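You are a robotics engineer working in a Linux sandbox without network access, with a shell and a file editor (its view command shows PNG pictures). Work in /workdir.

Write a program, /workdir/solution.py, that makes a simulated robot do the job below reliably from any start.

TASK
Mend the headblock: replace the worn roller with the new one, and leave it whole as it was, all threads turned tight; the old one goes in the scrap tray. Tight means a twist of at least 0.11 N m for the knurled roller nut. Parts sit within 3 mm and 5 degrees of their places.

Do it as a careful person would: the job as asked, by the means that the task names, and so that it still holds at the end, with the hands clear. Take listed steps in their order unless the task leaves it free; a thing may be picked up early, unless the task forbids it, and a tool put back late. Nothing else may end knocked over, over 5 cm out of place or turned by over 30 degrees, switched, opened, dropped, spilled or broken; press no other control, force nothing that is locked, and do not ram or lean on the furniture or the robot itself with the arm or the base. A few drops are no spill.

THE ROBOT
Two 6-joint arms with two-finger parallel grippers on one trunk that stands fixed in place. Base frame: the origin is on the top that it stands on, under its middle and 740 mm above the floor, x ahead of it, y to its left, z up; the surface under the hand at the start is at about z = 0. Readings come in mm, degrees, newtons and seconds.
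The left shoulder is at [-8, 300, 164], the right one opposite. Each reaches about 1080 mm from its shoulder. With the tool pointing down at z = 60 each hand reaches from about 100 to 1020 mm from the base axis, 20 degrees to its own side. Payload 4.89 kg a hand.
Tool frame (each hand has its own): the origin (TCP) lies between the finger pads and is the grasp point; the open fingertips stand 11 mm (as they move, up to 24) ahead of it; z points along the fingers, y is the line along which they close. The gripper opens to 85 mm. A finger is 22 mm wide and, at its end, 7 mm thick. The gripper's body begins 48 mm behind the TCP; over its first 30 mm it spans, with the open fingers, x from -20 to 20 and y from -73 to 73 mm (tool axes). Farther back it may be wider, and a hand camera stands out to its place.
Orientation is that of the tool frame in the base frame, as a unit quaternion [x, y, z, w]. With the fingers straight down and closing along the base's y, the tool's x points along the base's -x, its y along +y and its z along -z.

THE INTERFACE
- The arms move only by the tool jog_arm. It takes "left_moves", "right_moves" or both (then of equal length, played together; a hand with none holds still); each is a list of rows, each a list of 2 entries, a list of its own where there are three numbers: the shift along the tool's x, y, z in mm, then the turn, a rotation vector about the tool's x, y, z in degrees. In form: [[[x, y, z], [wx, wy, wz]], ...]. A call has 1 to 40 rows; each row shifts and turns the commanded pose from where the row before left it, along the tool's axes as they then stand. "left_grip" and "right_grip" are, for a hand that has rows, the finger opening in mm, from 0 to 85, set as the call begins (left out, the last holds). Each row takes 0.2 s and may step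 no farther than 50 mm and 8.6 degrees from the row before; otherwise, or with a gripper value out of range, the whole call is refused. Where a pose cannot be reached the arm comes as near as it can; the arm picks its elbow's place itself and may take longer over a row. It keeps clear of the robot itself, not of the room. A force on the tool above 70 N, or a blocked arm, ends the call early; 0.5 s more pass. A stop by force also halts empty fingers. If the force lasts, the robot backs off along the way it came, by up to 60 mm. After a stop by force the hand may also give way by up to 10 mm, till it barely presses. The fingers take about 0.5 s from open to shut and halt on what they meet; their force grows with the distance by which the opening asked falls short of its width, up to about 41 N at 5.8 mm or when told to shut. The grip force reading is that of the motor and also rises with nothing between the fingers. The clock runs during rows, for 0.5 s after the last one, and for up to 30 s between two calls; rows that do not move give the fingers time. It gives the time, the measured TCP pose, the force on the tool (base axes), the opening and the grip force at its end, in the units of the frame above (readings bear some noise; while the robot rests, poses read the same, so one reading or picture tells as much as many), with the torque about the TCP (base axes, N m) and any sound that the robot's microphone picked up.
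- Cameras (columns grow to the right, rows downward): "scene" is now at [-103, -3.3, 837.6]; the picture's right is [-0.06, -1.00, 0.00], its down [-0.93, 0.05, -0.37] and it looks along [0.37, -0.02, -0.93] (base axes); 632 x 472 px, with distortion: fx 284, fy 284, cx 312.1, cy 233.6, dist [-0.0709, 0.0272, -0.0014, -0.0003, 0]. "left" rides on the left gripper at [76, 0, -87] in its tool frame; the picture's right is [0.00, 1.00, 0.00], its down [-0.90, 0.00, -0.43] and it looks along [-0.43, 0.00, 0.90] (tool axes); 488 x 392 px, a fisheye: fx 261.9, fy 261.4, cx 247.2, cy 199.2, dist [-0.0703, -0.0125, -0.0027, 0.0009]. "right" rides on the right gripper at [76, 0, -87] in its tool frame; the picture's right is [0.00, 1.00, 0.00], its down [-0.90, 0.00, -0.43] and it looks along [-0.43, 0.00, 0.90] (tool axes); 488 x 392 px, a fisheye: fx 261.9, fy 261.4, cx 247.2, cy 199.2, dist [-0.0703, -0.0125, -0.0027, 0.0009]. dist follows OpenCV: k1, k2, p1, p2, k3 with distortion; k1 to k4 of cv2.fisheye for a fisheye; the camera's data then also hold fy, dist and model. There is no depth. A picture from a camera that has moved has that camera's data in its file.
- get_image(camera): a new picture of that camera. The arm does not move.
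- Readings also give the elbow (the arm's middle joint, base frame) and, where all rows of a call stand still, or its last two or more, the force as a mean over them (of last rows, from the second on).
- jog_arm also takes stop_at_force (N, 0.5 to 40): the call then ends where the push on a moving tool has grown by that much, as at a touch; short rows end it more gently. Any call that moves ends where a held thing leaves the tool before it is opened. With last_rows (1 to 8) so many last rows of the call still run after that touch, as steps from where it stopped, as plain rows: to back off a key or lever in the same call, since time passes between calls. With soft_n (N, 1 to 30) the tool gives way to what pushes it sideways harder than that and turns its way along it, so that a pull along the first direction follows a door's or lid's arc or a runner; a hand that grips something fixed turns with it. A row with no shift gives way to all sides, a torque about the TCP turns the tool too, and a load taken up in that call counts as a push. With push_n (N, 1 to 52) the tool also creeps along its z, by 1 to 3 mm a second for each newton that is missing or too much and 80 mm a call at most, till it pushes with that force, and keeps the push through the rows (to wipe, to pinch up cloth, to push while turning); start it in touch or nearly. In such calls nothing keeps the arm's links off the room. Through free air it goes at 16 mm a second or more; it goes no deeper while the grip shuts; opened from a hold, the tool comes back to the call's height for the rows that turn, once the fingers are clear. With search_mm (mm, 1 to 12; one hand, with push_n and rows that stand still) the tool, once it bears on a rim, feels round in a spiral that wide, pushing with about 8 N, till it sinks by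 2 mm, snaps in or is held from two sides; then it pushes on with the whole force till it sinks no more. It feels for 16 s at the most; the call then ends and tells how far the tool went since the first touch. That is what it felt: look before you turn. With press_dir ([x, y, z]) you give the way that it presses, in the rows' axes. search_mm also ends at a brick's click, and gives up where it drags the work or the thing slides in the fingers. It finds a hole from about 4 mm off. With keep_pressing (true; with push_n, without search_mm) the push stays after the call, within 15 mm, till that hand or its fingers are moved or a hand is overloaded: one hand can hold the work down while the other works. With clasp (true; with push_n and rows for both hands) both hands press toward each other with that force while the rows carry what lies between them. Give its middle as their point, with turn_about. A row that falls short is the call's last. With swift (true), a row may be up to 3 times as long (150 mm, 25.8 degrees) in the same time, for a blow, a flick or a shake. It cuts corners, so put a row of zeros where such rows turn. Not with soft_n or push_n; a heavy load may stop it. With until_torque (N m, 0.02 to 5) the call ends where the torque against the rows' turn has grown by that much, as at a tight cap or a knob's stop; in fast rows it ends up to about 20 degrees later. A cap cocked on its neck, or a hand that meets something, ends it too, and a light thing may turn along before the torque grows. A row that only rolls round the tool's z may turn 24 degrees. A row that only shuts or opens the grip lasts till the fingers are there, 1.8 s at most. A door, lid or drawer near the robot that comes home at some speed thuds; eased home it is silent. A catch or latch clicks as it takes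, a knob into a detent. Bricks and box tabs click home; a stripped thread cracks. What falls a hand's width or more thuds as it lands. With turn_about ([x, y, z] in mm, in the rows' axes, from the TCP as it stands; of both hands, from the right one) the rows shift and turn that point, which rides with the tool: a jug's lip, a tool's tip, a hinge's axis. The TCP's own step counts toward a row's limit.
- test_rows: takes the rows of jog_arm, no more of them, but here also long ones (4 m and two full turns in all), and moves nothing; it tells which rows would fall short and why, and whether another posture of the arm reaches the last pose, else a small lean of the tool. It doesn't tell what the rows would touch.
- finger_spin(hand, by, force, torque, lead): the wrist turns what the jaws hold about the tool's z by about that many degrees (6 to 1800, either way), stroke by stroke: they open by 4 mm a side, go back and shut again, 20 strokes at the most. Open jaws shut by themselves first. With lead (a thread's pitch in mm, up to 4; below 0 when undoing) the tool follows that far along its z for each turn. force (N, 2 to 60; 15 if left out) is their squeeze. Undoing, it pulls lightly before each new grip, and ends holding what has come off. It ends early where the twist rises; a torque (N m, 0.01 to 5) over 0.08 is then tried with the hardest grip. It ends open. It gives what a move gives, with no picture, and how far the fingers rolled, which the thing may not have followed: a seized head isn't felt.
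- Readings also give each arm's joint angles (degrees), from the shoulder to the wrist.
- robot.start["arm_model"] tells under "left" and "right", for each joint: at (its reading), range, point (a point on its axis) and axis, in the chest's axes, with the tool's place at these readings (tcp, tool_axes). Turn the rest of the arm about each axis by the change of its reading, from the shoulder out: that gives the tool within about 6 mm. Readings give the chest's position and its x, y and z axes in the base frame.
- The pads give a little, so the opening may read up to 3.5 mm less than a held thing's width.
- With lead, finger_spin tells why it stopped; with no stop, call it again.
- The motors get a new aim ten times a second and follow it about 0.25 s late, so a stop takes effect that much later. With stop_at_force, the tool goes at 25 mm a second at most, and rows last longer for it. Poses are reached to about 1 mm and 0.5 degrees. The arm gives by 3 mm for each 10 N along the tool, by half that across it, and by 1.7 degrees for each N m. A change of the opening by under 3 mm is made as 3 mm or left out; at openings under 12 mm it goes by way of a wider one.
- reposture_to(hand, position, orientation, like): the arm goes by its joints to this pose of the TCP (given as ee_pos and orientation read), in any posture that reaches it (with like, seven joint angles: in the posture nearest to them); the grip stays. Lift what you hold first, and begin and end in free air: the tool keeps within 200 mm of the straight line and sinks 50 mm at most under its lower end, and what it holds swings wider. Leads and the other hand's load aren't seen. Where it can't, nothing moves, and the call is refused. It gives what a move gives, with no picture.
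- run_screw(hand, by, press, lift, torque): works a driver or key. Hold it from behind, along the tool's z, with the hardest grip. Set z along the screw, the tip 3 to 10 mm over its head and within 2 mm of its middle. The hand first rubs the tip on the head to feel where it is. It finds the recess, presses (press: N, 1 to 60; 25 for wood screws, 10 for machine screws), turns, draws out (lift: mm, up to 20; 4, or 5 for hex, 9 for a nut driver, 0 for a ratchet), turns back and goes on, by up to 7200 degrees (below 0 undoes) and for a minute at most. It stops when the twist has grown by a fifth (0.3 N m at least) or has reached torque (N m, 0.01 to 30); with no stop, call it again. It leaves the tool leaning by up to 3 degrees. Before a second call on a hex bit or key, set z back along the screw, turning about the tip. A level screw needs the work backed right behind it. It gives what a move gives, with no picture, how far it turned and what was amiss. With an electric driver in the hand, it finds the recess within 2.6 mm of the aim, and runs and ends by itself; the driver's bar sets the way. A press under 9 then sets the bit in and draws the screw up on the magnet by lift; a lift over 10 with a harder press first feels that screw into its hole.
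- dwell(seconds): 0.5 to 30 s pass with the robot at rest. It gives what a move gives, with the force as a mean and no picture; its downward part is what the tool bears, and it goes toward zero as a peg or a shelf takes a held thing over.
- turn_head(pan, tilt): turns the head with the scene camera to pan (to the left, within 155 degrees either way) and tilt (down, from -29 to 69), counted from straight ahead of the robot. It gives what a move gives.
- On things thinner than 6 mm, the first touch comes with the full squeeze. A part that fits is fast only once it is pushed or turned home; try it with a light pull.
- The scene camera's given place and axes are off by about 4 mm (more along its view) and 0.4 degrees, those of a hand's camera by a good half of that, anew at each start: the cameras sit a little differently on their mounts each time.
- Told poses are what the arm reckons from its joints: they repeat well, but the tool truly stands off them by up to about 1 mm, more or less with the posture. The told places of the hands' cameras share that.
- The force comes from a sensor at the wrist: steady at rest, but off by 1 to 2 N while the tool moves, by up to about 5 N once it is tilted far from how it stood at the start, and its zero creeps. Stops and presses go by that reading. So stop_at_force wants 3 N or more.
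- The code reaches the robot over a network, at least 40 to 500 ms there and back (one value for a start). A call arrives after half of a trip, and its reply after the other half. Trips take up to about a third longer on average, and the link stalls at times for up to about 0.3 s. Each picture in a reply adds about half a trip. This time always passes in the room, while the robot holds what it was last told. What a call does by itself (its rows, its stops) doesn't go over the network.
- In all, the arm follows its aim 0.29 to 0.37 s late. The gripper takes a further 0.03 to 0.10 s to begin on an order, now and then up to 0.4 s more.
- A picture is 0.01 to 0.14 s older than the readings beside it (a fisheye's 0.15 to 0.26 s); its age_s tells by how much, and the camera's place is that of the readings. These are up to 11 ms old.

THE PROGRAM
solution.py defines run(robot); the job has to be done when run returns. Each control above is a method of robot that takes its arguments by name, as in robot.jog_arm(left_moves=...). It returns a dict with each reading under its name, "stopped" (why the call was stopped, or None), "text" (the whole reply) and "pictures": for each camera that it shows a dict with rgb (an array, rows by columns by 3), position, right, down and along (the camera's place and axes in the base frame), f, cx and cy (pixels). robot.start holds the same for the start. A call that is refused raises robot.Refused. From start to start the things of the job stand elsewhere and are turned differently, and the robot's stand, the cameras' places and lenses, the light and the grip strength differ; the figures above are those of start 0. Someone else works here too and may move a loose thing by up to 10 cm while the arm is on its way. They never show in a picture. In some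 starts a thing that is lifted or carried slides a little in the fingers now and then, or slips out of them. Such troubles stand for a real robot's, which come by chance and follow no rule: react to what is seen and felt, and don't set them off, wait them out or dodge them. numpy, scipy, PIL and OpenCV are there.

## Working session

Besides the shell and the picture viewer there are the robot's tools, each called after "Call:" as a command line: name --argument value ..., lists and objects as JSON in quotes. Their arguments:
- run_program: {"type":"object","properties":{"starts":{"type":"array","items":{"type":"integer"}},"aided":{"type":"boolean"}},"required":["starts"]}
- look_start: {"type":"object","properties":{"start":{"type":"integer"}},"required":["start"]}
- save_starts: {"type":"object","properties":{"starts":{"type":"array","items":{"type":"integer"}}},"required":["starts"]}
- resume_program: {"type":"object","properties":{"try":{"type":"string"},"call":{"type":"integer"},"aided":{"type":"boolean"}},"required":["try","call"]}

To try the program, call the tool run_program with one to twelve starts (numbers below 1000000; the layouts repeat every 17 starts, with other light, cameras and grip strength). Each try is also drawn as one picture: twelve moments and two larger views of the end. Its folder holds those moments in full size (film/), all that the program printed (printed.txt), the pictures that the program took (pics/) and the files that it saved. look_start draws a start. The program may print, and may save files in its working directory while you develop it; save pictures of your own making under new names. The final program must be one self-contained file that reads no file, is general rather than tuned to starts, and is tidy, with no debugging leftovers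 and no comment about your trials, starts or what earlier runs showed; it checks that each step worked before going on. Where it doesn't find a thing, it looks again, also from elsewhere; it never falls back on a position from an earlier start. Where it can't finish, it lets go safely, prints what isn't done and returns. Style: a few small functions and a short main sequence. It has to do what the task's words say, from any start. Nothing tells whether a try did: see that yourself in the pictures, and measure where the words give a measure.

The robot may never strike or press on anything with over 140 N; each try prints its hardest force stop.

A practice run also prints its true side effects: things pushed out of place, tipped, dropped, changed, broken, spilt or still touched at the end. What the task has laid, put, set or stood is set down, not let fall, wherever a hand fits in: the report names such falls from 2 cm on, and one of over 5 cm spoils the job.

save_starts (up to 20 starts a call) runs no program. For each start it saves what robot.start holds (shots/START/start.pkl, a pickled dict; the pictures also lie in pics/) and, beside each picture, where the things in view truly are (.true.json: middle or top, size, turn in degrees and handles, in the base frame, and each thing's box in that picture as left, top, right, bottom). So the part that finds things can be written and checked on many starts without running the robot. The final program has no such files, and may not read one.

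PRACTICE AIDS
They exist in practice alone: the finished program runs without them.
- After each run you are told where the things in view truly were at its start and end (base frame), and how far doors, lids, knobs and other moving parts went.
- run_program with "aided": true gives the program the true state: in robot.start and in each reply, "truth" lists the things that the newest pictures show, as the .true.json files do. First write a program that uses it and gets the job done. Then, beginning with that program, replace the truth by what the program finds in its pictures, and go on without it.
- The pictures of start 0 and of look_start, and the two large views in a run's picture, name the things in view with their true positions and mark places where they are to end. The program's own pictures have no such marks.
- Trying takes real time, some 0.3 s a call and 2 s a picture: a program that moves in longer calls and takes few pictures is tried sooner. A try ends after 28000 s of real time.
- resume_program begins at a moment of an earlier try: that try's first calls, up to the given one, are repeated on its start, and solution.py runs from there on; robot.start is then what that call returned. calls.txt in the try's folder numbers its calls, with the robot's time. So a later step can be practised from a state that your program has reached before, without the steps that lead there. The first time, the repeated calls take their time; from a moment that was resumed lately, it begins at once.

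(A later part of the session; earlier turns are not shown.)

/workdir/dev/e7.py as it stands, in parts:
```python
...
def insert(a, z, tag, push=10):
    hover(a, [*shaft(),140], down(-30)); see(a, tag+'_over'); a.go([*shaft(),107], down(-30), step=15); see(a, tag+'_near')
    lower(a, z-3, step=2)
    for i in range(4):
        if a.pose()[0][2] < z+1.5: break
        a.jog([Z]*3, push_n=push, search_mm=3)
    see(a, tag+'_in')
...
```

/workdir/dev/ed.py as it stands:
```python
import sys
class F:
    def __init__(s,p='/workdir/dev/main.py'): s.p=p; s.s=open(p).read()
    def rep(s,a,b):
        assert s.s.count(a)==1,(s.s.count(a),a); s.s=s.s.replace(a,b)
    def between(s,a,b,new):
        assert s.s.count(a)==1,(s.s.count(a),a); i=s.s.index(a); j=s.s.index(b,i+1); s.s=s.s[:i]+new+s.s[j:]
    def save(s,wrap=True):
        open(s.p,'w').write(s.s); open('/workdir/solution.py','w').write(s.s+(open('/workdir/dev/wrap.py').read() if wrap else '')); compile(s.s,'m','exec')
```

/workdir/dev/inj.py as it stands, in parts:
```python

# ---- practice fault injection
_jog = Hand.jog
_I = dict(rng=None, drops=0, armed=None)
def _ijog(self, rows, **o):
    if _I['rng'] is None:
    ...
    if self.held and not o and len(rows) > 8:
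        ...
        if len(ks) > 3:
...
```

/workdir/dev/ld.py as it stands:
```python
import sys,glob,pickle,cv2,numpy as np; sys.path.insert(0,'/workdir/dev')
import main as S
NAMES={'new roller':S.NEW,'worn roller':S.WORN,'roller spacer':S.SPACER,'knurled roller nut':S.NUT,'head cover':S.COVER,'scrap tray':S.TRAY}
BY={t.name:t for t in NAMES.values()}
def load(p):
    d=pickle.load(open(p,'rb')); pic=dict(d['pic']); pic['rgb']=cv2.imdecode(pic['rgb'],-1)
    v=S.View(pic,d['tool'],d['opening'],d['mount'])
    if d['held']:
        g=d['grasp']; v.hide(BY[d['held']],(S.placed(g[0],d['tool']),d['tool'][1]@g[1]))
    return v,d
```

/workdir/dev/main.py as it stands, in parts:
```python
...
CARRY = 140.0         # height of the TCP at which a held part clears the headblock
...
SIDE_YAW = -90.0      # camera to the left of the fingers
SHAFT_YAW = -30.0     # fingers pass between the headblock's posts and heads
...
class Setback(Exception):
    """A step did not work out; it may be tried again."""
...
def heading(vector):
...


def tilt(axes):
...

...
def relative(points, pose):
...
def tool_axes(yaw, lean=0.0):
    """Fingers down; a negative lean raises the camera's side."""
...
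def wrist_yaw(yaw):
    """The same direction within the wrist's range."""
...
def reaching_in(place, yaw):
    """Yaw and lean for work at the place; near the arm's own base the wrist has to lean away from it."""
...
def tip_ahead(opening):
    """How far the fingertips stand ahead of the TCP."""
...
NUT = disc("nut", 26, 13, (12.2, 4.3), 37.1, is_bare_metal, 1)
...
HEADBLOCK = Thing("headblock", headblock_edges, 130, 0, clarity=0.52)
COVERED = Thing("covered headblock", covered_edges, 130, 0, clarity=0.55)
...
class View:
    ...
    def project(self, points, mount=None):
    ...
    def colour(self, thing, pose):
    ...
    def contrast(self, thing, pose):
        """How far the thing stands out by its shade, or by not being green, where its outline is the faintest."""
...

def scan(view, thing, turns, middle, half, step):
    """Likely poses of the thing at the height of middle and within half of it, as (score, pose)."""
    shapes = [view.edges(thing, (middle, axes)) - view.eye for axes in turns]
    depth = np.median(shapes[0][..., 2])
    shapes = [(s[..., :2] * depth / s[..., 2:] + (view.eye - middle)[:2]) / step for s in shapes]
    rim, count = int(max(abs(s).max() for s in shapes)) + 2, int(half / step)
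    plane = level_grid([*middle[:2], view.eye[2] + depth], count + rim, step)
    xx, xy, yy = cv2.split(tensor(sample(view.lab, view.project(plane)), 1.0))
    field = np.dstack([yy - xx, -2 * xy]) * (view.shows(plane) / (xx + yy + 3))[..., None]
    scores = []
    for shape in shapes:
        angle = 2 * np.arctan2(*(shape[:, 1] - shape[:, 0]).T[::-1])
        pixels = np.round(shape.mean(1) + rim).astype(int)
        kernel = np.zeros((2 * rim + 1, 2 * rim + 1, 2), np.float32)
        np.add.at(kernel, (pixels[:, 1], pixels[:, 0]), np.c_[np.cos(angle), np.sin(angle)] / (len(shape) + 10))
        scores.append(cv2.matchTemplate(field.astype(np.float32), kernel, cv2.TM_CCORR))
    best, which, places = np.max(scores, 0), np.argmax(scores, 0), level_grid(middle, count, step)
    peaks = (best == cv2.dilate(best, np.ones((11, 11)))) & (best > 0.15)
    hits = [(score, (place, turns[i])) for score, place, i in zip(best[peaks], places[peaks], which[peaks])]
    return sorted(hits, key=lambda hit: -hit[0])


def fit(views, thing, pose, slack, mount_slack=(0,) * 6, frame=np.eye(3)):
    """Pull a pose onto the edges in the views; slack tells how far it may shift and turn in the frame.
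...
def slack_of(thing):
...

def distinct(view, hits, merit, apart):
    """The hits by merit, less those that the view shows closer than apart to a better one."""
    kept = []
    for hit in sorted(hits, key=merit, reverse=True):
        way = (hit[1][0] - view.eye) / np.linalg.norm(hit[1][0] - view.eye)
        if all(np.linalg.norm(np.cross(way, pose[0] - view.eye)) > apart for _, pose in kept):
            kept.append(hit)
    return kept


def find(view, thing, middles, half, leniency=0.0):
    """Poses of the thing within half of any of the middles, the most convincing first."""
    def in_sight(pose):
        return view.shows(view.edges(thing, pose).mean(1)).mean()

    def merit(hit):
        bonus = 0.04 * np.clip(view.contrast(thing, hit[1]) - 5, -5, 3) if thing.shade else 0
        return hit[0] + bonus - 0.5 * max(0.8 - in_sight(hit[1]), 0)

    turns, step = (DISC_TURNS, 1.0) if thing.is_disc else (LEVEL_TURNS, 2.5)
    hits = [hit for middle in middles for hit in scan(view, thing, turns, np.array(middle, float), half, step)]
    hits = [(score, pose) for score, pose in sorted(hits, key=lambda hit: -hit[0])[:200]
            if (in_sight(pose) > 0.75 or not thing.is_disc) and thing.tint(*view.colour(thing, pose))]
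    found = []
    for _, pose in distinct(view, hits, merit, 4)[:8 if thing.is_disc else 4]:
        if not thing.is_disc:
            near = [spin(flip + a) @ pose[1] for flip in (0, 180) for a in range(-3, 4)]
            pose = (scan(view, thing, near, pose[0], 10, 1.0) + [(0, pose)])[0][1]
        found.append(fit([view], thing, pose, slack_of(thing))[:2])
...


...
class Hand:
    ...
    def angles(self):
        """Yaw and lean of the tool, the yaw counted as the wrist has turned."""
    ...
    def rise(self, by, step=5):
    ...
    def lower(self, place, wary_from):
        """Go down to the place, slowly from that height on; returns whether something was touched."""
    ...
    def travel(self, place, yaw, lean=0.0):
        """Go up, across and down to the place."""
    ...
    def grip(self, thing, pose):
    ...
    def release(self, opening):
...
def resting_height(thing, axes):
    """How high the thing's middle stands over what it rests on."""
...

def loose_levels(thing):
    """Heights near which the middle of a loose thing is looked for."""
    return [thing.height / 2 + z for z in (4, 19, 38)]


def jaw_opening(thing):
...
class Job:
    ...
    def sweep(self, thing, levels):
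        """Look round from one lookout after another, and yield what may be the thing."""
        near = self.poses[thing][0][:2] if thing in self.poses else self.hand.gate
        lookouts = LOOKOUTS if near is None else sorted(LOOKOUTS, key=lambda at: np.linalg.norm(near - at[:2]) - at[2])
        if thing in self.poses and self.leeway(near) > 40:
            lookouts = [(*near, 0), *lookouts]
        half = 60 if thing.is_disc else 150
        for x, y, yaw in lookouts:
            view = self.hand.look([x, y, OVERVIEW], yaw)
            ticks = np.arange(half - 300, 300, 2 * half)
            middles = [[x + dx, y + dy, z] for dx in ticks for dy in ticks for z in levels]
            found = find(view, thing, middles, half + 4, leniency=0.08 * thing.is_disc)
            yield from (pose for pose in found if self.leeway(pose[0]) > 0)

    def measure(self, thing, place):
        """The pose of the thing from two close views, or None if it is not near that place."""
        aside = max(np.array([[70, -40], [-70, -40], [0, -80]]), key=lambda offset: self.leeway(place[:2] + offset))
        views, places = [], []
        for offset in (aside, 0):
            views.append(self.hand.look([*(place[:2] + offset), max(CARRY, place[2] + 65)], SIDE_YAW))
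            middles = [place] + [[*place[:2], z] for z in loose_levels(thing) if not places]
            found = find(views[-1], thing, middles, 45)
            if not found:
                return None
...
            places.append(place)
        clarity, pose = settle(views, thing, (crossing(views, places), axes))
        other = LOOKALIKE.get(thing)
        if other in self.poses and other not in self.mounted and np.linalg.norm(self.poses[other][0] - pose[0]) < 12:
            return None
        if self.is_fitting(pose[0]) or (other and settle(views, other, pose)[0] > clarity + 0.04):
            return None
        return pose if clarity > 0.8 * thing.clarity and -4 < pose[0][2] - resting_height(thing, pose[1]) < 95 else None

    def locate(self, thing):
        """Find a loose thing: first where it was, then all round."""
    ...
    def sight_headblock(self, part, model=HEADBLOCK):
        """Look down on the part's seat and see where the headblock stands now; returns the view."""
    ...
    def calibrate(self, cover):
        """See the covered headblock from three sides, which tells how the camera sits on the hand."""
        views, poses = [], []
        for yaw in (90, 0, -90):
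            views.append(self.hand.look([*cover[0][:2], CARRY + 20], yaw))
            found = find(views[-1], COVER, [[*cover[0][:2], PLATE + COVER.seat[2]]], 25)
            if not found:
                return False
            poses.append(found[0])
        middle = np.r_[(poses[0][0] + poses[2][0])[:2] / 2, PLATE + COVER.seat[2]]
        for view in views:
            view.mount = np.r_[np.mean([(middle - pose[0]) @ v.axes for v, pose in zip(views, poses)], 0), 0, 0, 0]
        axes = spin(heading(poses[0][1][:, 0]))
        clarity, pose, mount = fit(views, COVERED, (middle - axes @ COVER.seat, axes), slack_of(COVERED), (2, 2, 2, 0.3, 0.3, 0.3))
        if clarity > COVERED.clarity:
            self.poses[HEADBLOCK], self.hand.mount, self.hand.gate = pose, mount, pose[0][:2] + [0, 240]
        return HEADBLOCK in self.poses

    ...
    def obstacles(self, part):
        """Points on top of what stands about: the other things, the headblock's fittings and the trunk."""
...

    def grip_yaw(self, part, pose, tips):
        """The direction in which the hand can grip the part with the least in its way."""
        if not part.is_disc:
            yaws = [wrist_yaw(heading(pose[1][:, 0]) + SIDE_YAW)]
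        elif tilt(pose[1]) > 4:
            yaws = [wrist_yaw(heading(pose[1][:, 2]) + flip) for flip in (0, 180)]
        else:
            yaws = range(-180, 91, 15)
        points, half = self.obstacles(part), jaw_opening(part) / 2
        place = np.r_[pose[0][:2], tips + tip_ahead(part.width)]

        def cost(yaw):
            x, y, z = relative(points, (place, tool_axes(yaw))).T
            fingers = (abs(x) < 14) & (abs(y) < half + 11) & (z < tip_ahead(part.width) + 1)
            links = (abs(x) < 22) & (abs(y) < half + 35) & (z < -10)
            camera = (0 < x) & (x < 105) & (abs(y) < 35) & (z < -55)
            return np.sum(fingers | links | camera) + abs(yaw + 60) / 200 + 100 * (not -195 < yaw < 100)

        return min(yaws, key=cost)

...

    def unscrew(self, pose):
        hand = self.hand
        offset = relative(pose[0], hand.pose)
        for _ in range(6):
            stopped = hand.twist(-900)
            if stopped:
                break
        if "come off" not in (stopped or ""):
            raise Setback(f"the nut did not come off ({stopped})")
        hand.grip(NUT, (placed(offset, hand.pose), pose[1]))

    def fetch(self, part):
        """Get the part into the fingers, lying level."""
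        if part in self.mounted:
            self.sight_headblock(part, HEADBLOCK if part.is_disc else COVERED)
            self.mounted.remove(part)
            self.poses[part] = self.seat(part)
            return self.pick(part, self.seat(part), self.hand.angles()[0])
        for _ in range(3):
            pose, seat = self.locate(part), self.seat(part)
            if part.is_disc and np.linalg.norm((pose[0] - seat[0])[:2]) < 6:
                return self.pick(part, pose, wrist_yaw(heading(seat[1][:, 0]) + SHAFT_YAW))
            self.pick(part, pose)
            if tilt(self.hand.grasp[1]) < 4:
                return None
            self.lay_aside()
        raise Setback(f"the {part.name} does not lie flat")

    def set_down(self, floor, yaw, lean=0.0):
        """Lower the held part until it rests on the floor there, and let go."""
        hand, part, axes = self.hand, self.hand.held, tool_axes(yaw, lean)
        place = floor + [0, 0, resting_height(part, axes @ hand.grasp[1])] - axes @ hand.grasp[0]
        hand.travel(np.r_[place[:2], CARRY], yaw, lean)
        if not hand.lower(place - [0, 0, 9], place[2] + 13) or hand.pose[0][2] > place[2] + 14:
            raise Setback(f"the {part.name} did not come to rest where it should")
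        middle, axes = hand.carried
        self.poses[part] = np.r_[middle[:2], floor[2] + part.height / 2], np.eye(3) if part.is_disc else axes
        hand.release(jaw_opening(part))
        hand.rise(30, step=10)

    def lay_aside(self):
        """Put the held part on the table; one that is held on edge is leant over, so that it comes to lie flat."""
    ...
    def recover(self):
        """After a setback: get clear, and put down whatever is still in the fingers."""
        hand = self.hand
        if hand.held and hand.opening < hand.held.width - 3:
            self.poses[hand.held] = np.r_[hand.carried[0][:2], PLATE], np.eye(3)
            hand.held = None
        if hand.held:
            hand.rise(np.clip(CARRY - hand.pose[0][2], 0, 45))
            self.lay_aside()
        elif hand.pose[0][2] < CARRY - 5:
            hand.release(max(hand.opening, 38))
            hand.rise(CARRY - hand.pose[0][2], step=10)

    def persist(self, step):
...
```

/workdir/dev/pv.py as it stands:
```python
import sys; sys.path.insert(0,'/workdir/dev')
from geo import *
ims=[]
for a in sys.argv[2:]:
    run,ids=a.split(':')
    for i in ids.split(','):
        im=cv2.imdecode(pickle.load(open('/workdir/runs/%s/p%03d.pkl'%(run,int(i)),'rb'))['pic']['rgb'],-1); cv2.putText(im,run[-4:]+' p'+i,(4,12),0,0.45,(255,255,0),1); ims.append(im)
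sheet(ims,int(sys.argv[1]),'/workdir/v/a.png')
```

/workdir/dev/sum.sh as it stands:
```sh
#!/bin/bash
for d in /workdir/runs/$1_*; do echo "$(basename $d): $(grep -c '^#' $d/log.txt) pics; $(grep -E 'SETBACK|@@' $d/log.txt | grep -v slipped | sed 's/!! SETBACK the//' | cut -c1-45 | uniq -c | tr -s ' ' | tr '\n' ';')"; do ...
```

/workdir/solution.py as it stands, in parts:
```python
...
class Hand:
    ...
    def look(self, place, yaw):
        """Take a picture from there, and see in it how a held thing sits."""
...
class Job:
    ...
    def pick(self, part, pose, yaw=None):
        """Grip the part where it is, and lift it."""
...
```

```bash
cd /workdir && dev/sum.sh 017 | cut -c1-230; for s in 68 84 70; do grep -A60 -m1 "@@ DROP $( [ $s = 70 ] && echo spacer)" runs/017_start$s/log.txt | grep -E "^#|settle" | head -7 | cut -c1-100; done; grep -B12 -m1 "met something" runs/017_start73/log.txt | grep -v "fit find" | cut -c1-110
```

```text
017_start68: 103 pics;  1 @@ DROP nut 206,-106,140; 5 nut is nowhere to be seen;
017_start70: 114 pics;  1 @@ DROP nut 212,-14,141; 1 @@ DROP spacer 208,-69,140; 2 spacer is nowhere to be seen; 1 @@ DROP nut 286,107,140;
017_start73: 52 pics;  1 @@ DROP nut 211,-10,140; 1 @@ DROP cover 179,-67,166; 4 fingers met something on the way to the cove;
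017_start78: 47 pics;  1 @@ DROP spacer 202,-209,141; 1 @@ DROP spacer 213,69,140; 1 @@ DROP spacer 214,69,140; 1 spacer has slid in the fingers;
017_start80: 41 pics;  1 @@ DROP nut 287,249,140; 1 @@ DROP spacer 209,-8,139;
017_start84: 107 pics;  1 @@ DROP cover 211,-30,144; 5 cover is nowhere to be seen;
#44 p9 137,-146,140 yaw -90
#46 p10 206,-105,275 yaw 0
#48 p11 218,80,141 yaw -90
#50 p12 275,-151,274 yaw -0
#52 p13 203,-292,140 yaw -90
#54 p14 202,-205,140 yaw -90
    fit settle nut q0.67 201.8,-206.5,57.4 tilt 8.2 hd -0.7 err -9.2,-95.5,10.4 T90 
#25 p7 210,-110,140 yaw -90
#27 p8 210,-29,274 yaw -0
#29 p9 175,-120,140 yaw -90
#31 p10 173,-67,140 yaw -90
    fit settle cover q0.00 169.3,-222.7,-1205.5 tilt 11.5 hd -180.0 err -42.7,-193.7,-1294.5 T3 
    fit settle cover q0.00 167.7,-222.7,-1205.5 tilt 0.0 hd -179.5 err -44.3,-193.7,-1294.5 T3 
#33 p11 230,-20,275 yaw -90
#71 p13 209,-150,140 yaw -90
#73 p14 175,-82,140 yaw -90
#75 p15 209,-70,275 yaw 0
#77 p16 176,-163,139 yaw -90
#79 p17 176,-83,140 yaw -90
#81 p18 276,-150,274 yaw -0
#83 p19 173,-158,140 yaw -90
  #195 jog t799 180.6,-67.7,139.8 F -1,-0,0 w0.0 
#196 p43 181,-68,140 yaw -90
    fit settle cover q0.79 180.4,-67.6,43.0 tilt 0.8 hd -0.3 err 0.4,-1.6,1.0 T0 
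    fit settle cover q0.74 180.2,-68.0,41.2 tilt 0.0 hd -0.2 err 0.2,-2.0,-0.8 T0 
  #197 jog t802 180.6,-67.9,139.8 F -1,-1,0 w0.0 
  #198 jog t803 180.6,-67.9,139.8 F -1,-0,0 w67.3 left_g=67
  #199 jog t807 180.3,-68.0,73.0 F -0,-1,1 w67.3 stop_a=7 stopped in row 15 (left hand): the force on the tool
  #200 jog t808 180.1,-67.8,74.1 F -0,-1,0 w67.3 
!! SETBACK the fingers met something on the way to the cover
```

```bash
cd /workdir && python3 dev/pv.py 3 017_start68:9,10 017_start84:7,8 017_start73:43 017_start70:14; python3 - <<'E'
import pickle
for r,n,k in (('68',10,'knurled roller nut'),('84',8,'head cover'),('70',14,'roller spacer')):
    t=pickle.load(open(f'/workdir/runs/017_start{r}/p{n:03d}.pkl','rb'))['truth'].get(k); print(t and (t['centre'],t['tilt']))
E
grep -A3 -E " p(7|8) " runs/017_start84/log.txt | grep "fit" | cut -c1-100
```

```text
([211.0, -111.0, 47.0], 90)
([212.0, -29.0, 89.0], 3)
([174.0, -83.0, 39.0], 0)
    fit find cover q0.46 194.2,-58.2,1.5 tilt 15.3 hd 0.8 err -17.8,-29.2,-87.5 T3 
    fit find cover q0.39 262.0,-49.3,19.8 tilt 28.0 hd 179.9 err 50.0,-20.3,-69.2 T3 
    fit find cover q0.48 199.7,-50.7,30.7 tilt 16.3 hd 1.0 err -12.3,-21.7,-58.3 T3 
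    fit find cover q0.71 175.4,-39.9,23.2 tilt 5.0 hd -180.0 err -36.6,-10.9,-65.8 T3 
    fit find cover q0.66 225.4,-42.0,49.3 tilt 8.4 hd -0.6 err 13.4,-13.0,-39.7 T3 
    fit find cover q0.70 175.7,-39.3,20.7 tilt 4.5 hd -179.9 err -36.3,-10.3,-68.3 T3 
```

View /workdir/v/a.png

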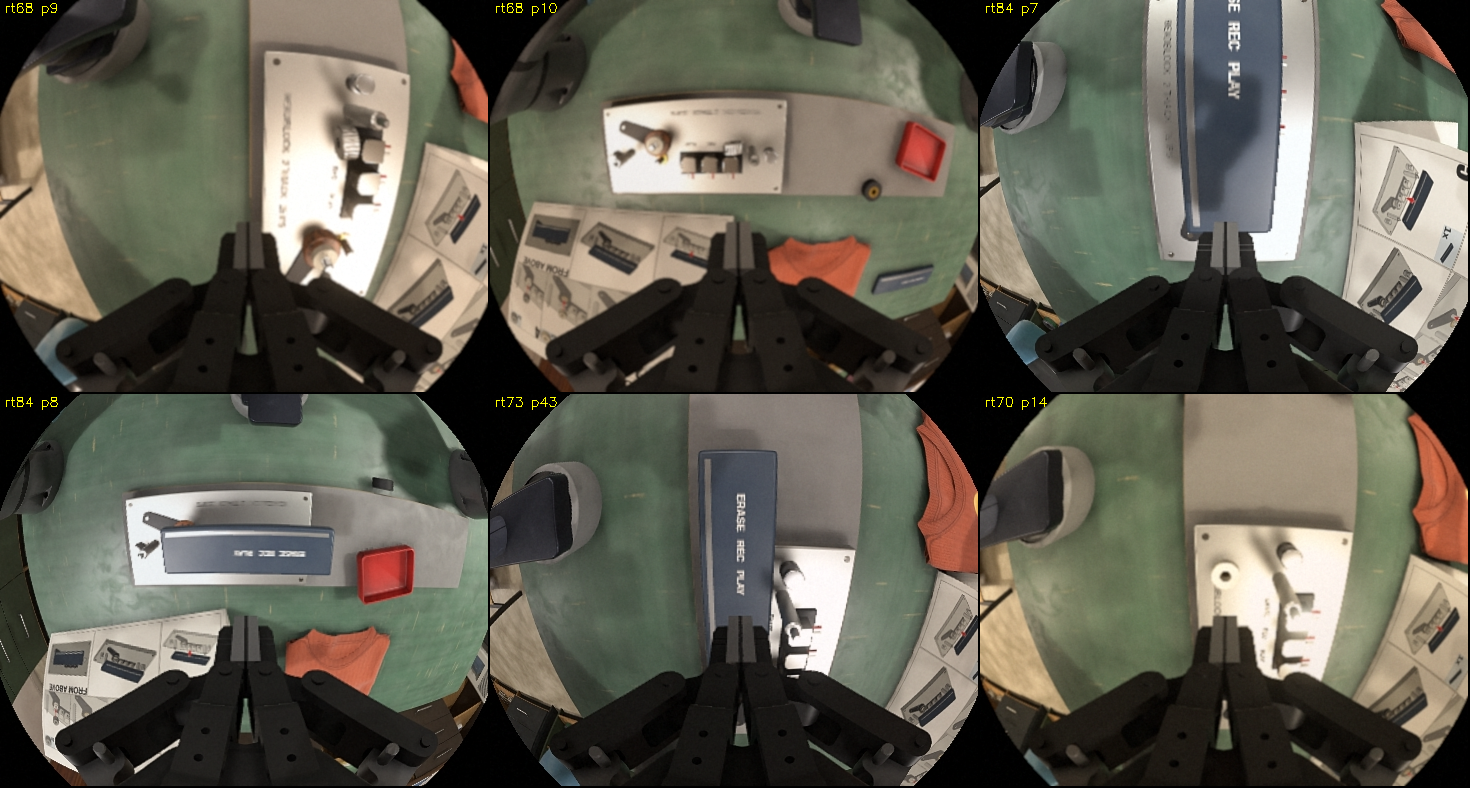

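```bash
cd /workdir/dev && cat > t4.py <<'E'
from ld import *
for r,n,name in (('70',13,'roller spacer'),('70',14,'roller spacer'),('70',17,'roller spacer'),('68',9,'knurled roller nut'),('68',10,'knurled roller nut')):
    v,d=load('/workdir/runs/017_start%s/p%03d.pkl'%(r,n)); c=np.array(d['truth'][name]['centre'],float); th=NAMES[name]
    print(r,n); j=0
    hits=S.scan(v,th,S.DISC_TURNS,np.r_[c[:2],th.height/2+38],45,1.0)
    for k,(sc,p) in enumerate(hits):
        if np.linalg.norm(v.project(p[0])-v.project(c))<10 and j<2:
            j+=1;q,p2,_=S.fit([v],th,p,S.slack_of(th)); print('   rank',k,'sc%.2f'%sc,np.round(v.colour(th,p)),'con %.1f'%v.contrast(th,p),'q%.2f con %.1f'%(q,v.contrast(th,p2)),np.round(p2[0]-c),round(S.tilt(p2[1])))
    print('   others',[(round(S.fit([v],th,p,S.slack_of(th))[0],2),round(v.contrast(th,p))) for sc,p in hits[:8] if np.linalg.norm(v.project(p[0])-v.project(c))>10])
E
python3 t4.py | sed 's/np.float64//g'
```

```text
70 13
   rank 0 sc0.81 [89.  2. 23.] con 23.9 q0.87 con 15.1 [ 1. -0.  2.] 6
   others [((0.55), -1), ((0.25), -1), ((0.4), 0), ((0.34), -1), ((0.33), -2), ((0.33), 0), ((0.38), -1)]
70 14
   rank 0 sc0.50 [97. -1. 14.] con -0.6 q0.51 con -1.1 [2. 1. 3.] 12
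   others [((0.38), -1), ((0.45), -1), ((0.24), -1), ((0.4), -1), ((0.37), -1), ((0.21), 0), ((0.15), -1)]
70 17
   rank 0 sc0.49 [91.  0. 15.] con -0.4 q0.54 con -0.7 [1. 1. 2.] 5
   others [((0.41), -1), ((0.41), -1), ((0.39), -2), ((0.34), -1), ((0.43), -1), ((0.39), -1), ((0.29), -1)]
68 9
   rank 0 sc0.56 [44.  3. 10.] con -1.5 q0.43 con -1.5 [-2.  2.  4.] 90
   others [((0.28), 0), ((0.31), -1), ((0.41), 0), ((0.28), -3), ((0.31), -2), ((0.33), -3), ((0.17), -2)]
68 10
   rank 1 sc0.46 [57.  3.  9.] con -1.2 q0.49 con -0.9 [ 0.  0. -2.] 87
   rank 5 sc0.28 [46.  3.  8.] con 0.0 q0.35 con -1.6 [ 9. -1. -1.] 88
   others [((0.5), -3), ((0.38), 0), ((0.33), -5), ((0.18), -2), ((0.24), -2)]
```

```bash
cd /workdir && cat > dev/e1.py <<'E'
import sys; sys.path.insert(0,'/workdir/dev')
from ed import F
f=F()
f.rep('''"""Poses of the thing within half of any of the middles, the most convincing first."""''','''"""Poses of the thing within half of any of the middles as (merit, pose), the most convincing first."""''')
f.between('''    def merit(hit):''','''    turns, step = (DISC''','''    def rated(score, pose):
        """Nothing is as dark as the black roller, whereas bare metal may vanish on the white plate."""
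        contrast = np.clip(view.contrast(thing, pose) - 5, -5 if thing.shade < 0 else 0, 3) if thing.shade else 0
        return score + 0.04 * contrast - 0.5 * max(0.8 - in_sight(pose), 0), pose

''')
f.rep('''    hits = [(score, pose) for score, pose in sorted(hits, key=lambda hit: -hit[0])[:200]''','''    hits = [rated(score, pose) for score, pose in best_first(hits)[:200]''')
f.rep("distinct(view, hits, merit, 4)","distinct(view, hits, 4)")
f.rep("found.append(fit([view], thing, pose, slack_of(thing))[:2])","found.append(rated(*fit([view], thing, pose, slack_of(thing))[:2]))")
f.rep("return [hit[1] for hit in distinct(view, found, merit, 0.7 * thing.width) if merit(hit) > thing.clarity - leniency]","return [hit for hit in distinct(view, found, 0.7 * thing.width) if hit[0] > thing.clarity - leniency]")
f.rep('''def distinct(view, hits, merit, apart):
    """The hits by merit, less those that the view shows closer than apart to a better one."""''','''def distinct(view, hits, apart):
    """The hits, less those that the view shows closer than apart to a better one."""''')
f.rep("sorted(hits, key=merit, reverse=True)","best_first(hits)")
f.rep("    return sorted(hits, key=lambda hit: -hit[0])\n","    return best_first(hits)\n")
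f.rep("def scan(view","def best_first(hits):\n    return sorted(hits, key=lambda hit: -hit[0])\n\n\ndef scan(view")
f.rep("yield from (pose for pose in found if","yield from (pose for _, pose in found if")
f.rep("            poses.append(found[0])","            poses.append(found[0][1])")
f.rep("place, axes = min(found, key=lambda pose: np.linalg.norm((pose[0] - place)[:2]))","place, axes = max(found, key=lambda hit: hit[0] - 0.005 * np.linalg.norm((hit[1][0] - place)[:2]))[1]")
f.rep("for z in (4, 19, 38)]","for z in ((4, 19, 38, 56) if thing.is_disc else (8, 33, 58, 83))]")
f.between("    def grip_yaw(self","    def unscrew(self",'''    def clearest_grip(self, part, pose):
        """Where the fingertips go, and in which direction, to grip a loose part with the least in their way."""
        (middle, axes), points, half = pose, self.obstacles(part), jaw_opening(part) / 2
        tips = fingertips(part, pose)
        if not part.is_disc:
            yaw = wrist_yaw(heading(axes[:, 0]) + SIDE_YAW)
            grips = [(tips + along * axes[:, 1], y) for along in range(-75, 76, 15) for y in (yaw, wrist_yaw(yaw + 180))]
        elif tilt(axes) > 4:
            grips = [(tips, wrist_yaw(heading(axes[:, 2]) + flip)) for flip in (0, 180)]
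        else:
            grips = [(tips, yaw) for yaw in range(-180, 91, 15)]

        def cost(grip):
            x, y, z = relative(points, (grip[0], tool_axes(grip[1]))).T
            fingers = (abs(x) < 14) & (abs(y) < half + 11) & (z < 1)
            links = (abs(x) < 22) & (abs(y) < half + 35) & (z < -32)
            camera = (0 < x) & (x < 105) & (abs(y) < 35) & (z < -77)
            awkward = abs(grip[1] + 60) / 200 + 100 * (not -195 < grip[1] < 100) + np.linalg.norm(grip[0] - tips) / 100
            return np.sum(fingers | links | camera) + awkward

        tips, yaw = min(grips, key=cost)
        return (tips, *reaching_in(tips, yaw)) if part.is_disc and tilt(axes) < 4 else (tips, yaw, 0.0)

    def reach(self, part, tips, yaw, lean=0.0):
        """Bring the open fingers down round the part."""
        hand = self.hand
        place = tips - tip_ahead(part.width) * tool_axes(yaw, lean)[:, 2]
        hand.travel(np.r_[place[:2], hand.pose[0][2]], yaw, lean)
        hand.release(jaw_opening(part))
        if hand.lower(place, place[2] + 12):
            hand.rise(1.5)
            if hand.pose[0][2] > place[2] + 6:
                raise Setback(f"the fingers met something on the way to the {part.name}")

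    def lift(self):
        if self.hand.rise(35):
            raise Setback(f"the {self.hand.held.name} does not come free")

''')
f.between("    def fetch(self","    def set_down(",'''    def dismount(self, part):
        self.sight_headblock(part, HEADBLOCK if part.is_disc else COVERED)
        self.mounted.remove(part)
        pose = self.poses[part] = self.seat(part)
        self.reach(part, fingertips(part, pose), self.hand.angles()[0])
        if part is NUT:
            self.unscrew(pose)
        else:
            self.hand.grip(part, pose)
        self.lift()

    def fetch(self, part):
        """Get the part into the fingers, level and by its middle; that may take laying it down in between."""
        if part in self.mounted:
            return self.dismount(part)
        for _ in range(3):
            pose, seat = self.locate(part), self.seat(part)
            on_shaft = part.is_disc and np.linalg.norm((pose[0] - seat[0])[:2]) < 6
            if on_shaft:
                pose = pose[0], seat[1]
                self.reach(part, fingertips(part, pose), wrist_yaw(heading(seat[1][:, 0]) + SHAFT_YAW))
            else:
                self.reach(part, *self.clearest_grip(part, pose))
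            if on_shaft and part is NUT:
                self.unscrew(pose)
            else:
                self.hand.grip(part, pose)
            self.lift()
            if tilt(self.hand.grasp[1]) < 4 and abs(self.hand.grasp[0][0]) < 7:
                return None
            self.lay_aside()
        raise Setback(f"the {part.name} does not lie flat")

''')
f.rep('''def loose_levels(''','''def fingertips(thing, pose):
    """Where the fingertips go to grip the thing by its middle."""
    depth = min(4.5, resting_height(thing, pose[1]) - 1.5) if thing.is_disc else 6
    return pose[0] - [0, 0, depth]


def loose_levels(''')
f.rep('''        elif hand.pose[0][2] < CARRY - 5:
            hand.release(max(hand.opening, 38))
            hand.rise(CARRY - hand.pose[0][2], step=10)''','''        else:
            hand.release(max(hand.opening, 38))
            hand.rise(max(CARRY - hand.pose[0][2], 0), step=10)''')
f.save()
E
python3 dev/e1.py; grep -n "def dismount" -B22 -A36 dev/main.py | sed -n 8,24p; cat dev/inj.py >> solution.py
```

```text
742-    def lift(self):
743-        if self.hand.rise(35):
744-            raise Setback(f"the {self.hand.held.name} does not come free")
745-
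746-    def unscrew(self, pose):
747-        hand = self.hand
748-        offset = relative(pose[0], hand.pose)
749-        for _ in range(6):
750-            stopped = hand.twist(-900)
751-            if stopped:
752-                break
753-        if "come off" not in (stopped or ""):
754-            raise Setback(f"the nut did not come off ({stopped})")
755-        hand.grip(NUT, (placed(offset, hand.pose), pose[1]))
756-
757:    def dismount(self, part):
758-        self.sight_headblock(part, HEADBLOCK if part.is_disc else COVERED)
```

```bash
cd /workdir && cat > dev/e1.py <<'E'
import sys; sys.path.insert(0,'/workdir/dev')
from ed import F
f=F()
f.between("    def reach(self, part","    def unscrew(self",'''    def pick(self, part, pose, on_seat):
        """Grip the part where it is, and lift it."""
        hand = self.hand
        tips, yaw, lean = (fingertips(part, pose), self.seat_yaw(part), 0) if on_seat else self.clearest_grip(part, pose)
        place = tips - tip_ahead(part.width) * tool_axes(yaw, lean)[:, 2]
        hand.travel(np.r_[place[:2], hand.pose[0][2]], yaw, lean)
        hand.release(jaw_opening(part))
        if hand.lower(place, place[2] + 12):
            hand.rise(1.5)
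            if hand.pose[0][2] > place[2] + 6:
                raise Setback(f"the fingers met something on the way to the {part.name}")
        if on_seat and part is NUT:
            self.unscrew(pose)
        else:
            hand.grip(part, pose)
        if hand.rise(35):
            raise Setback(f"the {part.name} does not come free")

''')
f.between("    def dismount(self","    def set_down(",'''    def fetch(self, part):
        """Get the part into the fingers, level and by its middle; that may take laying it down in between."""
        if part in self.mounted:
            self.sight_headblock(part, HEADBLOCK if part.is_disc else COVERED)
            self.mounted.remove(part)
            self.poses[part] = self.seat(part)
            return self.pick(part, self.seat(part), on_seat=True)
        for _ in range(3):
            pose, seat = self.locate(part), self.seat(part)
            if part.is_disc and np.linalg.norm((pose[0] - seat[0])[:2]) < 6:
                return self.pick(part, (pose[0], seat[1]), on_seat=True)
            self.pick(part, pose, on_seat=False)
            if tilt(self.hand.grasp[1]) < 4 and abs(self.hand.grasp[0][0]) < 7:
                return None
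            self.lay_aside()
        raise Setback(f"the {part.name} does not lie flat")

''')
f.between("    def look_at_seat(","    def sight_headblock(",'''    def seat_yaw(self, part):
        return wrist_yaw(heading(self.poses[HEADBLOCK][1][:, 0]) + (SHAFT_YAW if part.is_disc else SIDE_YAW))

    def look_at_seat(self, part, aside=0):
        place, axes = self.seat(part)
        height = CARRY if part.is_disc else CARRY + 25
        return self.hand.look([*(place - aside * axes[:, 0])[:2], height], self.seat_yaw(part))

''')
f.save()
E
python3 dev/e1.py; cp solution.py /tmp/plain.py; cat dev/inj.py >> solution.py; grep -m1 -A1 "@@ DROP cover" runs/017_start73/log.txt; grep -A3 "@@ DROP cover" runs/017_start84/log.txt | cut -c1-80; grep -B8 -m1 "met something" runs/017_start73/log.txt | head -1 | cut -c1-50;  grep "step snap_on" runs/017_start73/log.txt; grep "step take_off spacer" runs/017_start70/log.txt
```

```text
@@ DROP cover 179,-67,166
  #189 jog t787 179.3,-67.7,166.1 F -1,-0,1 w64.4 left_g=64 heard: thud
@@ DROP cover 211,-30,144
  #22 jog t56 211.3,-29.8,144.0 F -0,-1,0 w64.4 left_g=64
  #23 jog t58 211.3,-29.8,143.9 F -0,-1,0 w0.0 left_g=0
!! SETBACK the cover slipped from the fingers
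    fit find cover q0.76 180.5,-67.7,42.4 tilt 1.6
== step snap_on cover at call 162
== step snap_on cover at call 175
== step snap_on cover at call 190
== step snap_on cover at call 202
== step snap_on cover at call 214
== step snap_on cover at call 226
== step take_off spacer at call 58
== step take_off spacer at call 69
== step take_off spacer at call 127
== step take_off spacer at call 195
```

Call:
run_program --starts '[84,73,70,86,88,89]' --aided true

```text
start 84: the program ran to its end; ended at 1055 s after 301 calls; force stops 0; side effects: hb roller on the floor; picture: runs/018_start84/film.png
truly, at the start (base frame, mm): new roller middle [123.0, 170.0, 17.0], turned -90.0 degrees; roller spacer middle [203.0, -108.0, 59.0], turned -90.0 degrees; knurled roller nut middle [203.0, -108.0, 70.0], turned -90.0 degrees; head cover middle [213.0, -70.0, 95.0], turned -90.0 degrees; worn roller middle [203.0, -108.0, 46.0], turned -90.0 degrees; scrap tray top [261.0, 189.0, 19.0], turned 102.0 degrees; headblock leaflet middle [464.0, -252.0, 133.0], turned -80.0 degrees; crew t-shirt middle [509.0, 140.0, 11.0], its own corners (two of the hem, then the upper outer ends) [[389.0, 116.0, 11.0], [389.0, 183.0, 8.0], [480.0, 212.0, 9.0], [477.0, 67.0, 11.0]], the middle of its top edge [385.0, 138.0, 7.0], 26% lying open; scrap tray middle [261.0, 189.0, 28.0], turned 102.0 degrees
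truly, at the end (base frame, mm): roller spacer middle [327.0, 496.0, 5.0], turned -151.0 degrees; knurled roller nut middle [495.0, 307.0, 7.0], turned -122.0 degrees; head cover middle [404.0, 363.0, 8.0], turned -90.0 degrees; worn roller middle [261.0, 190.0, 27.0], turned -149.0 degrees; scrap tray top [261.0, 189.0, 19.0], turned 102.0 degrees; scrap tray middle [261.0, 189.0, 28.0], turned 102.0 degrees; headblock board middle [215.0, 100.0, 8.0], turned -90.0 degrees; headblock middle [214.0, -70.0, 56.0], turned -90.0 degrees; crew t-shirt middle [509.0, 140.0, 11.0], its own corners (two of the hem, then the upper outer ends) [[389.0, 116.0, 11.0], [389.0, 183.0, 8.0], [480.0, 212.0, 9.0], [477.0, 67.0, 11.0]], the middle of its top edge [385.0, 138.0, 7.0], 26% lying open
Setback: the nut slipped from the fingers
Setback: the new roller slipped from the fingers
Setback: the new roller is nowhere to be seen
Setback: the new roller is nowhere to be seen
Setback: the new roller is nowhere to be seen
Setback: the new roller is nowhere to be seen
Setback: the new roller is nowhere to be seen
Not done: fit the new roller, refit the spacer, screw the nut tight, refit the cover

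start 73: the program ran to its end; ended at 1264 s after 334 calls; force stops 0; side effects: none; picture: runs/018_start73/film.png
truly, at the start (base frame, mm): new roller middle [188.0, 69.0, 23.0], turned -54.0 degrees; roller spacer middle [203.0, -208.0, 59.0], turned -90.0 degrees; knurled roller nut middle [203.0, -208.0, 70.0], turned -90.0 degrees; head cover middle [213.0, -170.0, 95.0], turned -90.0 degrees; worn roller middle [203.0, -208.0, 46.0], turned -90.0 degrees; scrap tray top [275.0, 177.0, 19.0], turned 159.0 degrees; headblock leaflet middle [525.0, -279.0, 133.0], turned -89.0 degrees; crew t-shirt middle [509.0, 40.0, 11.0], its own corners (two of the hem, then the upper outer ends) [[389.0, 16.0, 11.0], [389.0, 83.0, 8.0], [480.0, 112.0, 9.0], [477.0, -33.0, 11.0]], the middle of its top edge [385.0, 39.0, 7.0], 26% lying open; headblock board middle [215.0, 0.0, 8.0], turned -90.0 degrees; scrap tray middle [275.0, 177.0, 28.0], turned 159.0 degrees; headblock middle [215.0, -170.0, 56.0], turned -90.0 degrees
truly, at the end (base frame, mm): new roller middle [202.0, -208.0, 46.0], turned -12.0 degrees; roller spacer middle [202.0, -207.0, 59.0], turned -107.0 degrees; knurled roller nut middle [202.0, -207.0, 70.0], turned -115.0 degrees; head cover middle [414.0, 131.0, 19.0], turned -106.0 degrees; worn roller middle [275.0, 179.0, 27.0], turned -150.0 degrees; scrap tray top [275.0, 177.0, 19.0], turned 159.0 degrees; scrap tray middle [275.0, 177.0, 28.0], turned 159.0 degrees; headblock board middle [215.0, 0.0, 8.0], turned -90.0 degrees; crew t-shirt middle [509.0, 40.0, 11.0], its own corners (two of the hem, then the upper outer ends) [[389.0, 16.0, 11.0], [390.0, 84.0, 7.0], [480.0, 113.0, 9.0], [477.0, -33.0, 11.0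]], the middle of its top edge [385.0, 39.0, 8.0], 26% lying open; headblock middle [214.0, -169.0, 56.0], turned -90.0 degrees
Setback: the new roller slipped from the fingers
Setback: the cover slipped from the fingers
Setback: the cover is nowhere to be seen
Setback: the cover is nowhere to be seen
Setback: the cover is nowhere to be seen
Setback: the cover is nowhere to be seen
Setback: the cover is nowhere to be seen
Not done: refit the cover

start 70: the program ran to its end; ended at 770 s after 252 calls; force stops 0; side effects: none; picture: runs/018_start70/film.png
truly, at the start (base frame, mm): new roller middle [274.0, 105.0, 23.0], turned -98.0 degrees; head cover middle [213.0, -170.0, 95.0], turned -90.0 degrees; worn roller middle [203.0, -208.0, 46.0], turned -90.0 degrees; scrap tray top [158.0, 149.0, 19.0], turned -76.0 degrees; headblock leaflet middle [454.0, -286.0, 133.0], turned -96.0 degrees; crew t-shirt middle [509.0, 40.0, 11.0], its own corners (two of the hem, then the upper outer ends) [[389.0, 16.0, 11.0], [389.0, 83.0, 8.0], [480.0, 112.0, 9.0], [477.0, -33.0, 11.0]], the middle of its top edge [385.0, 39.0, 7.0], 26% lying open; headblock middle [215.0, -170.0, 56.0], turned -90.0 degrees
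truly, at the end (base frame, mm): new roller middle [203.0, -207.0, 46.0], turned -69.0 degrees; roller spacer middle [202.0, -207.0, 59.0], turned -138.0 degrees; knurled roller nut middle [496.0, 222.0, 7.0], turned 126.0 degrees; head cover middle [405.0, 265.0, 8.0], turned -90.0 degrees; worn roller middle [159.0, 149.0, 27.0], turned -149.0 degrees; scrap tray top [158.0, 149.0, 19.0], turned -76.0 degrees; scrap tray middle [158.0, 149.0, 28.0], turned -76.0 degrees; headblock board middle [215.0, 0.0, 8.0], turned -90.0 degrees; crew t-shirt middle [509.0, 40.0, 11.0], its own corners (two of the hem, then the upper outer ends) [[389.0, 16.0, 11.0], [389.0, 83.0, 8.0], [480.0, 112.0, 9.0], [477.0, -33.0, 11.0]], the middle of its top edge [385.0, 39.0, 7.0], 26% lying open; headblock middle [214.0, -170.0, 56.0], turned -90.0 degrees
Setback: the spacer slipped from the fingers
Setback: the nut slipped from the fingers
Setback: the nut does not go on
Setback: the nut slipped from the fingers
Setback: the nut does not go on
Setback: the nut does not go on
Setback: the nut does not go on
Not done: screw the nut tight, refit the cover

start 86: the program ran to its end; ended at 1262 s after 359 calls; force stops 0; side effects: none; picture: runs/018_start86/film.png
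truly, at the start (base frame, mm): new roller middle [165.0, 58.0, 23.0], turned -92.0 degrees; roller spacer middle [203.0, -208.0, 59.0], turned -90.0 degrees; knurled roller nut middle [203.0, -208.0, 70.0], turned -90.0 degrees; head cover middle [213.0, -170.0, 95.0], turned -90.0 degrees; worn roller middle [203.0, -208.0, 46.0], turned -90.0 degrees; scrap tray top [215.0, 245.0, 19.0], turned -90.0 degrees; headblock leaflet middle [493.0, -324.0, 133.0], turned -95.0 degrees; crew t-shirt middle [509.0, 40.0, 11.0], its own corners (two of the hem, then the upper outer ends) [[389.0, 16.0, 11.0], [389.0, 83.0, 8.0], [480.0, 112.0, 9.0], [477.0, -33.0, 11.0]], the middle of its top edge [385.0, 39.0, 7.0], 26% lying open
truly, at the end (base frame, mm): new roller middle [202.0, -207.0, 46.0], turned -63.0 degrees; roller spacer middle [202.0, -207.0, 59.0], turned -140.0 degrees; knurled roller nut middle [202.0, -207.0, 70.0], turned -116.0 degrees; head cover middle [212.0, -169.0, 95.0], turned -90.0 degrees; worn roller middle [216.0, 246.0, 27.0], turned 134.0 degrees; scrap tray top [216.0, 247.0, 19.0], turned -90.0 degrees; scrap tray middle [216.0, 247.0, 28.0], turned -90.0 degrees; headblock board middle [215.0, 0.0, 8.0], turned -90.0 degrees; crew t-shirt middle [509.0, 40.0, 11.0], its own corners (two of the hem, then the upper outer ends) [[389.0, 16.0, 11.0], [389.0, 83.0, 8.0], [480.0, 112.0, 9.0], [477.0, -33.0, 11.0]], the middle of its top edge [385.0, 39.0, 7.0], 26% lying open; headblock middle [214.0, -169.0, 56.0], turned -90.0 degrees
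Setback: the spacer slipped from the fingers
Setback: the worn roller slipped from the fingers
Setback: the worn roller slipped from the fingers
Setback: the worn roller is not in the tray
Setback: the cover has slid in the fingers
The headblock is mended.

start 88: the program ran to its end; ended at 411 s after 106 calls; force stops 0; side effects: none; picture: runs/018_start88/film.png
truly, at the start (base frame, mm): new roller middle [121.0, 148.0, 17.0], turned -97.0 degrees; roller spacer middle [203.0, -208.0, 59.0], turned -90.0 degrees; knurled roller nut middle [203.0, -208.0, 70.0], turned -90.0 degrees; head cover middle [213.0, -170.0, 95.0], turned -90.0 degrees; worn roller middle [203.0, -208.0, 46.0], turned -90.0 degrees; scrap tray top [243.0, 142.0, 19.0], turned -37.0 degrees; headblock leaflet middle [502.0, -336.0, 133.0], turned -72.0 degrees; crew t-shirt middle [509.0, 40.0, 11.0], its own corners (two of the hem, then the upper outer ends) [[389.0, 16.0, 11.0], [389.0, 83.0, 8.0], [480.0, 112.0, 9.0], [477.0, -33.0, 11.0]], the middle of its top edge [385.0, 39.0, 7.0], 26% lying open; headblock board middle [215.0, 0.0, 8.0], turned -90.0 degrees; scrap tray middle [243.0, 142.0, 28.0], turned -37.0 degrees; headblock middle [215.0, -170.0, 56.0], turned -90.0 degrees
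truly, at the end (base frame, mm): new roller middle [121.0, 148.0, 17.0], turned -97.0 degrees; roller spacer middle [203.0, -208.0, 59.0], turned -90.0 degrees; knurled roller nut middle [205.0, -170.0, 41.0], turned 12.0 degrees; head cover middle [403.0, 266.0, 8.0], turned -90.0 degrees; worn roller middle [203.0, -208.0, 46.0], turned -90.0 degrees; scrap tray top [243.0, 142.0, 19.0], turned -37.0 degrees; scrap tray middle [243.0, 142.0, 28.0], turned -37.0 degrees; headblock board middle [215.0, 0.0, 8.0], turned -90.0 degrees; crew t-shirt middle [509.0, 40.0, 11.0], its own corners (two of the hem, then the upper outer ends) [[389.0, 16.0, 11.0], [389.0, 83.0, 8.0], [480.0, 112.0, 9.0], [477.0, -33.0, 11.0]], the middle of its top edge [385.0, 39.0, 7.0], 26% lying open; headblock middle [215.0, -170.0, 56.0], turned -90.0 degrees
Setback: the nut slipped from the fingers
Setback: the fingers met something on the way to the nut
Setback: the fingers met something on the way to the nut
Setback: the fingers met something on the way to the nut
Setback: the fingers met something on the way to the nut
Setback: the fingers met something on the way to the nut
Not done: unscrew the nut, take off the spacer, put the worn roller in the scrap tray, fit the new roller, refit the spacer, screw the nut tight, refit the cover

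start 89: the program ran to its end; ended at 740 s after 259 calls; force stops 0; side effects: none; picture: runs/018_start89/film.png
truly, at the start (base frame, mm): new roller middle [145.0, 130.0, 23.0], turned 23.0 degrees; roller spacer middle [203.0, -158.0, 59.0], turned -90.0 degrees; knurled roller nut middle [203.0, -158.0, 70.0], turned -90.0 degrees; head cover middle [213.0, -120.0, 95.0], turned -90.0 degrees; worn roller middle [203.0, -158.0, 46.0], turned -90.0 degrees; scrap tray top [265.0, 209.0, 19.0], turned -148.0 degrees; headblock leaflet middle [474.0, -297.0, 133.0], turned -77.0 degrees; crew t-shirt middle [509.0, 90.0, 11.0], its own corners (two of the hem, then the upper outer ends) [[389.0, 66.0, 11.0], [389.0, 133.0, 8.0], [480.0, 162.0, 9.0], [477.0, 17.0, 11.0]], the middle of its top edge [385.0, 89.0, 7.0], 26% lying open; scrap tray middle [265.0, 209.0, 28.0], turned -148.0 degrees
truly, at the end (base frame, mm): new roller middle [203.0, -157.0, 46.0], turned 54.0 degrees; roller spacer middle [118.0, -89.0, 5.0], turned -41.0 degrees; knurled roller nut middle [497.0, 265.0, 7.0], turned -8.0 degrees; head cover middle [405.0, 316.0, 8.0], turned -90.0 degrees; worn roller middle [265.0, 209.0, 27.0], turned -148.0 degrees; scrap tray top [265.0, 209.0, 19.0], turned -148.0 degrees; scrap tray middle [265.0, 209.0, 28.0], turned -148.0 degrees; headblock board middle [215.0, 50.0, 8.0], turned -90.0 degrees; crew t-shirt middle [509.0, 90.0, 11.0], its own corners (two of the hem, then the upper outer ends) [[389.0, 66.0, 11.0], [389.0, 133.0, 8.0], [480.0, 162.0, 9.0], [477.0, 17.0, 11.0]], the middle of its top edge [385.0, 89.0, 7.0], 26% lying open; headblock middle [215.0, -119.0, 56.0], turned -90.0 degrees
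Setback: the nut slipped from the fingers
Setback: the fingers did not close on the nut
Setback: the new roller slipped from the fingers
Setback: the spacer slipped from the fingers
Setback: the fingers met something on the way to the spacer
Setback: the fingers met something on the way to the spacer
Setback: the fingers met something on the way to the spacer
Setback: the fingers met something on the way to the spacer
Setback: the fingers met something on the way to the spacer
Not done: refit the spacer, screw the nut tight, refit the cover
```

```bash
cd /workdir && dev/sum.sh 018 | cut -c1-260
```

```text
018_start70: 47 pics;  1 @@ DROP spacer 286,274,141; 1 @@ DROP nut 207,-87,140; 1 nut does not go on; 1 @@ DROP nut 321,127,140; 3 nut does not go on;
018_start73: 108 pics;  1 @@ DROP new roller 193,-12,139; 1 @@ DROP cover 304,136,165; 5 cover is nowhere to be seen;
018_start84: 104 pics;  1 @@ DROP nut 210,85,140; 1 @@ DROP new roller 208,52,142; 5 new roller is nowhere to be seen;
018_start86: 84 pics;  1 @@ DROP spacer 216,70,140; 1 @@ DROP worn roller 216,243,141; 1 @@ DROP worn roller 217,244,140; 1 worn roller is not in the tray; 1 cover has slid in the fingers;
018_start88: 24 pics;  1 @@ DROP nut 204,-171,140; 5 fingers met something on the way to the nut;
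018_start89: 62 pics;  1 @@ DROP nut 206,-72,140; 1 fingers did not close on the nut; 1 @@ DROP new roller 153,96,139; 1 @@ DROP spacer 208,-36,139; 5 fingers met something on the way to the spac;
```

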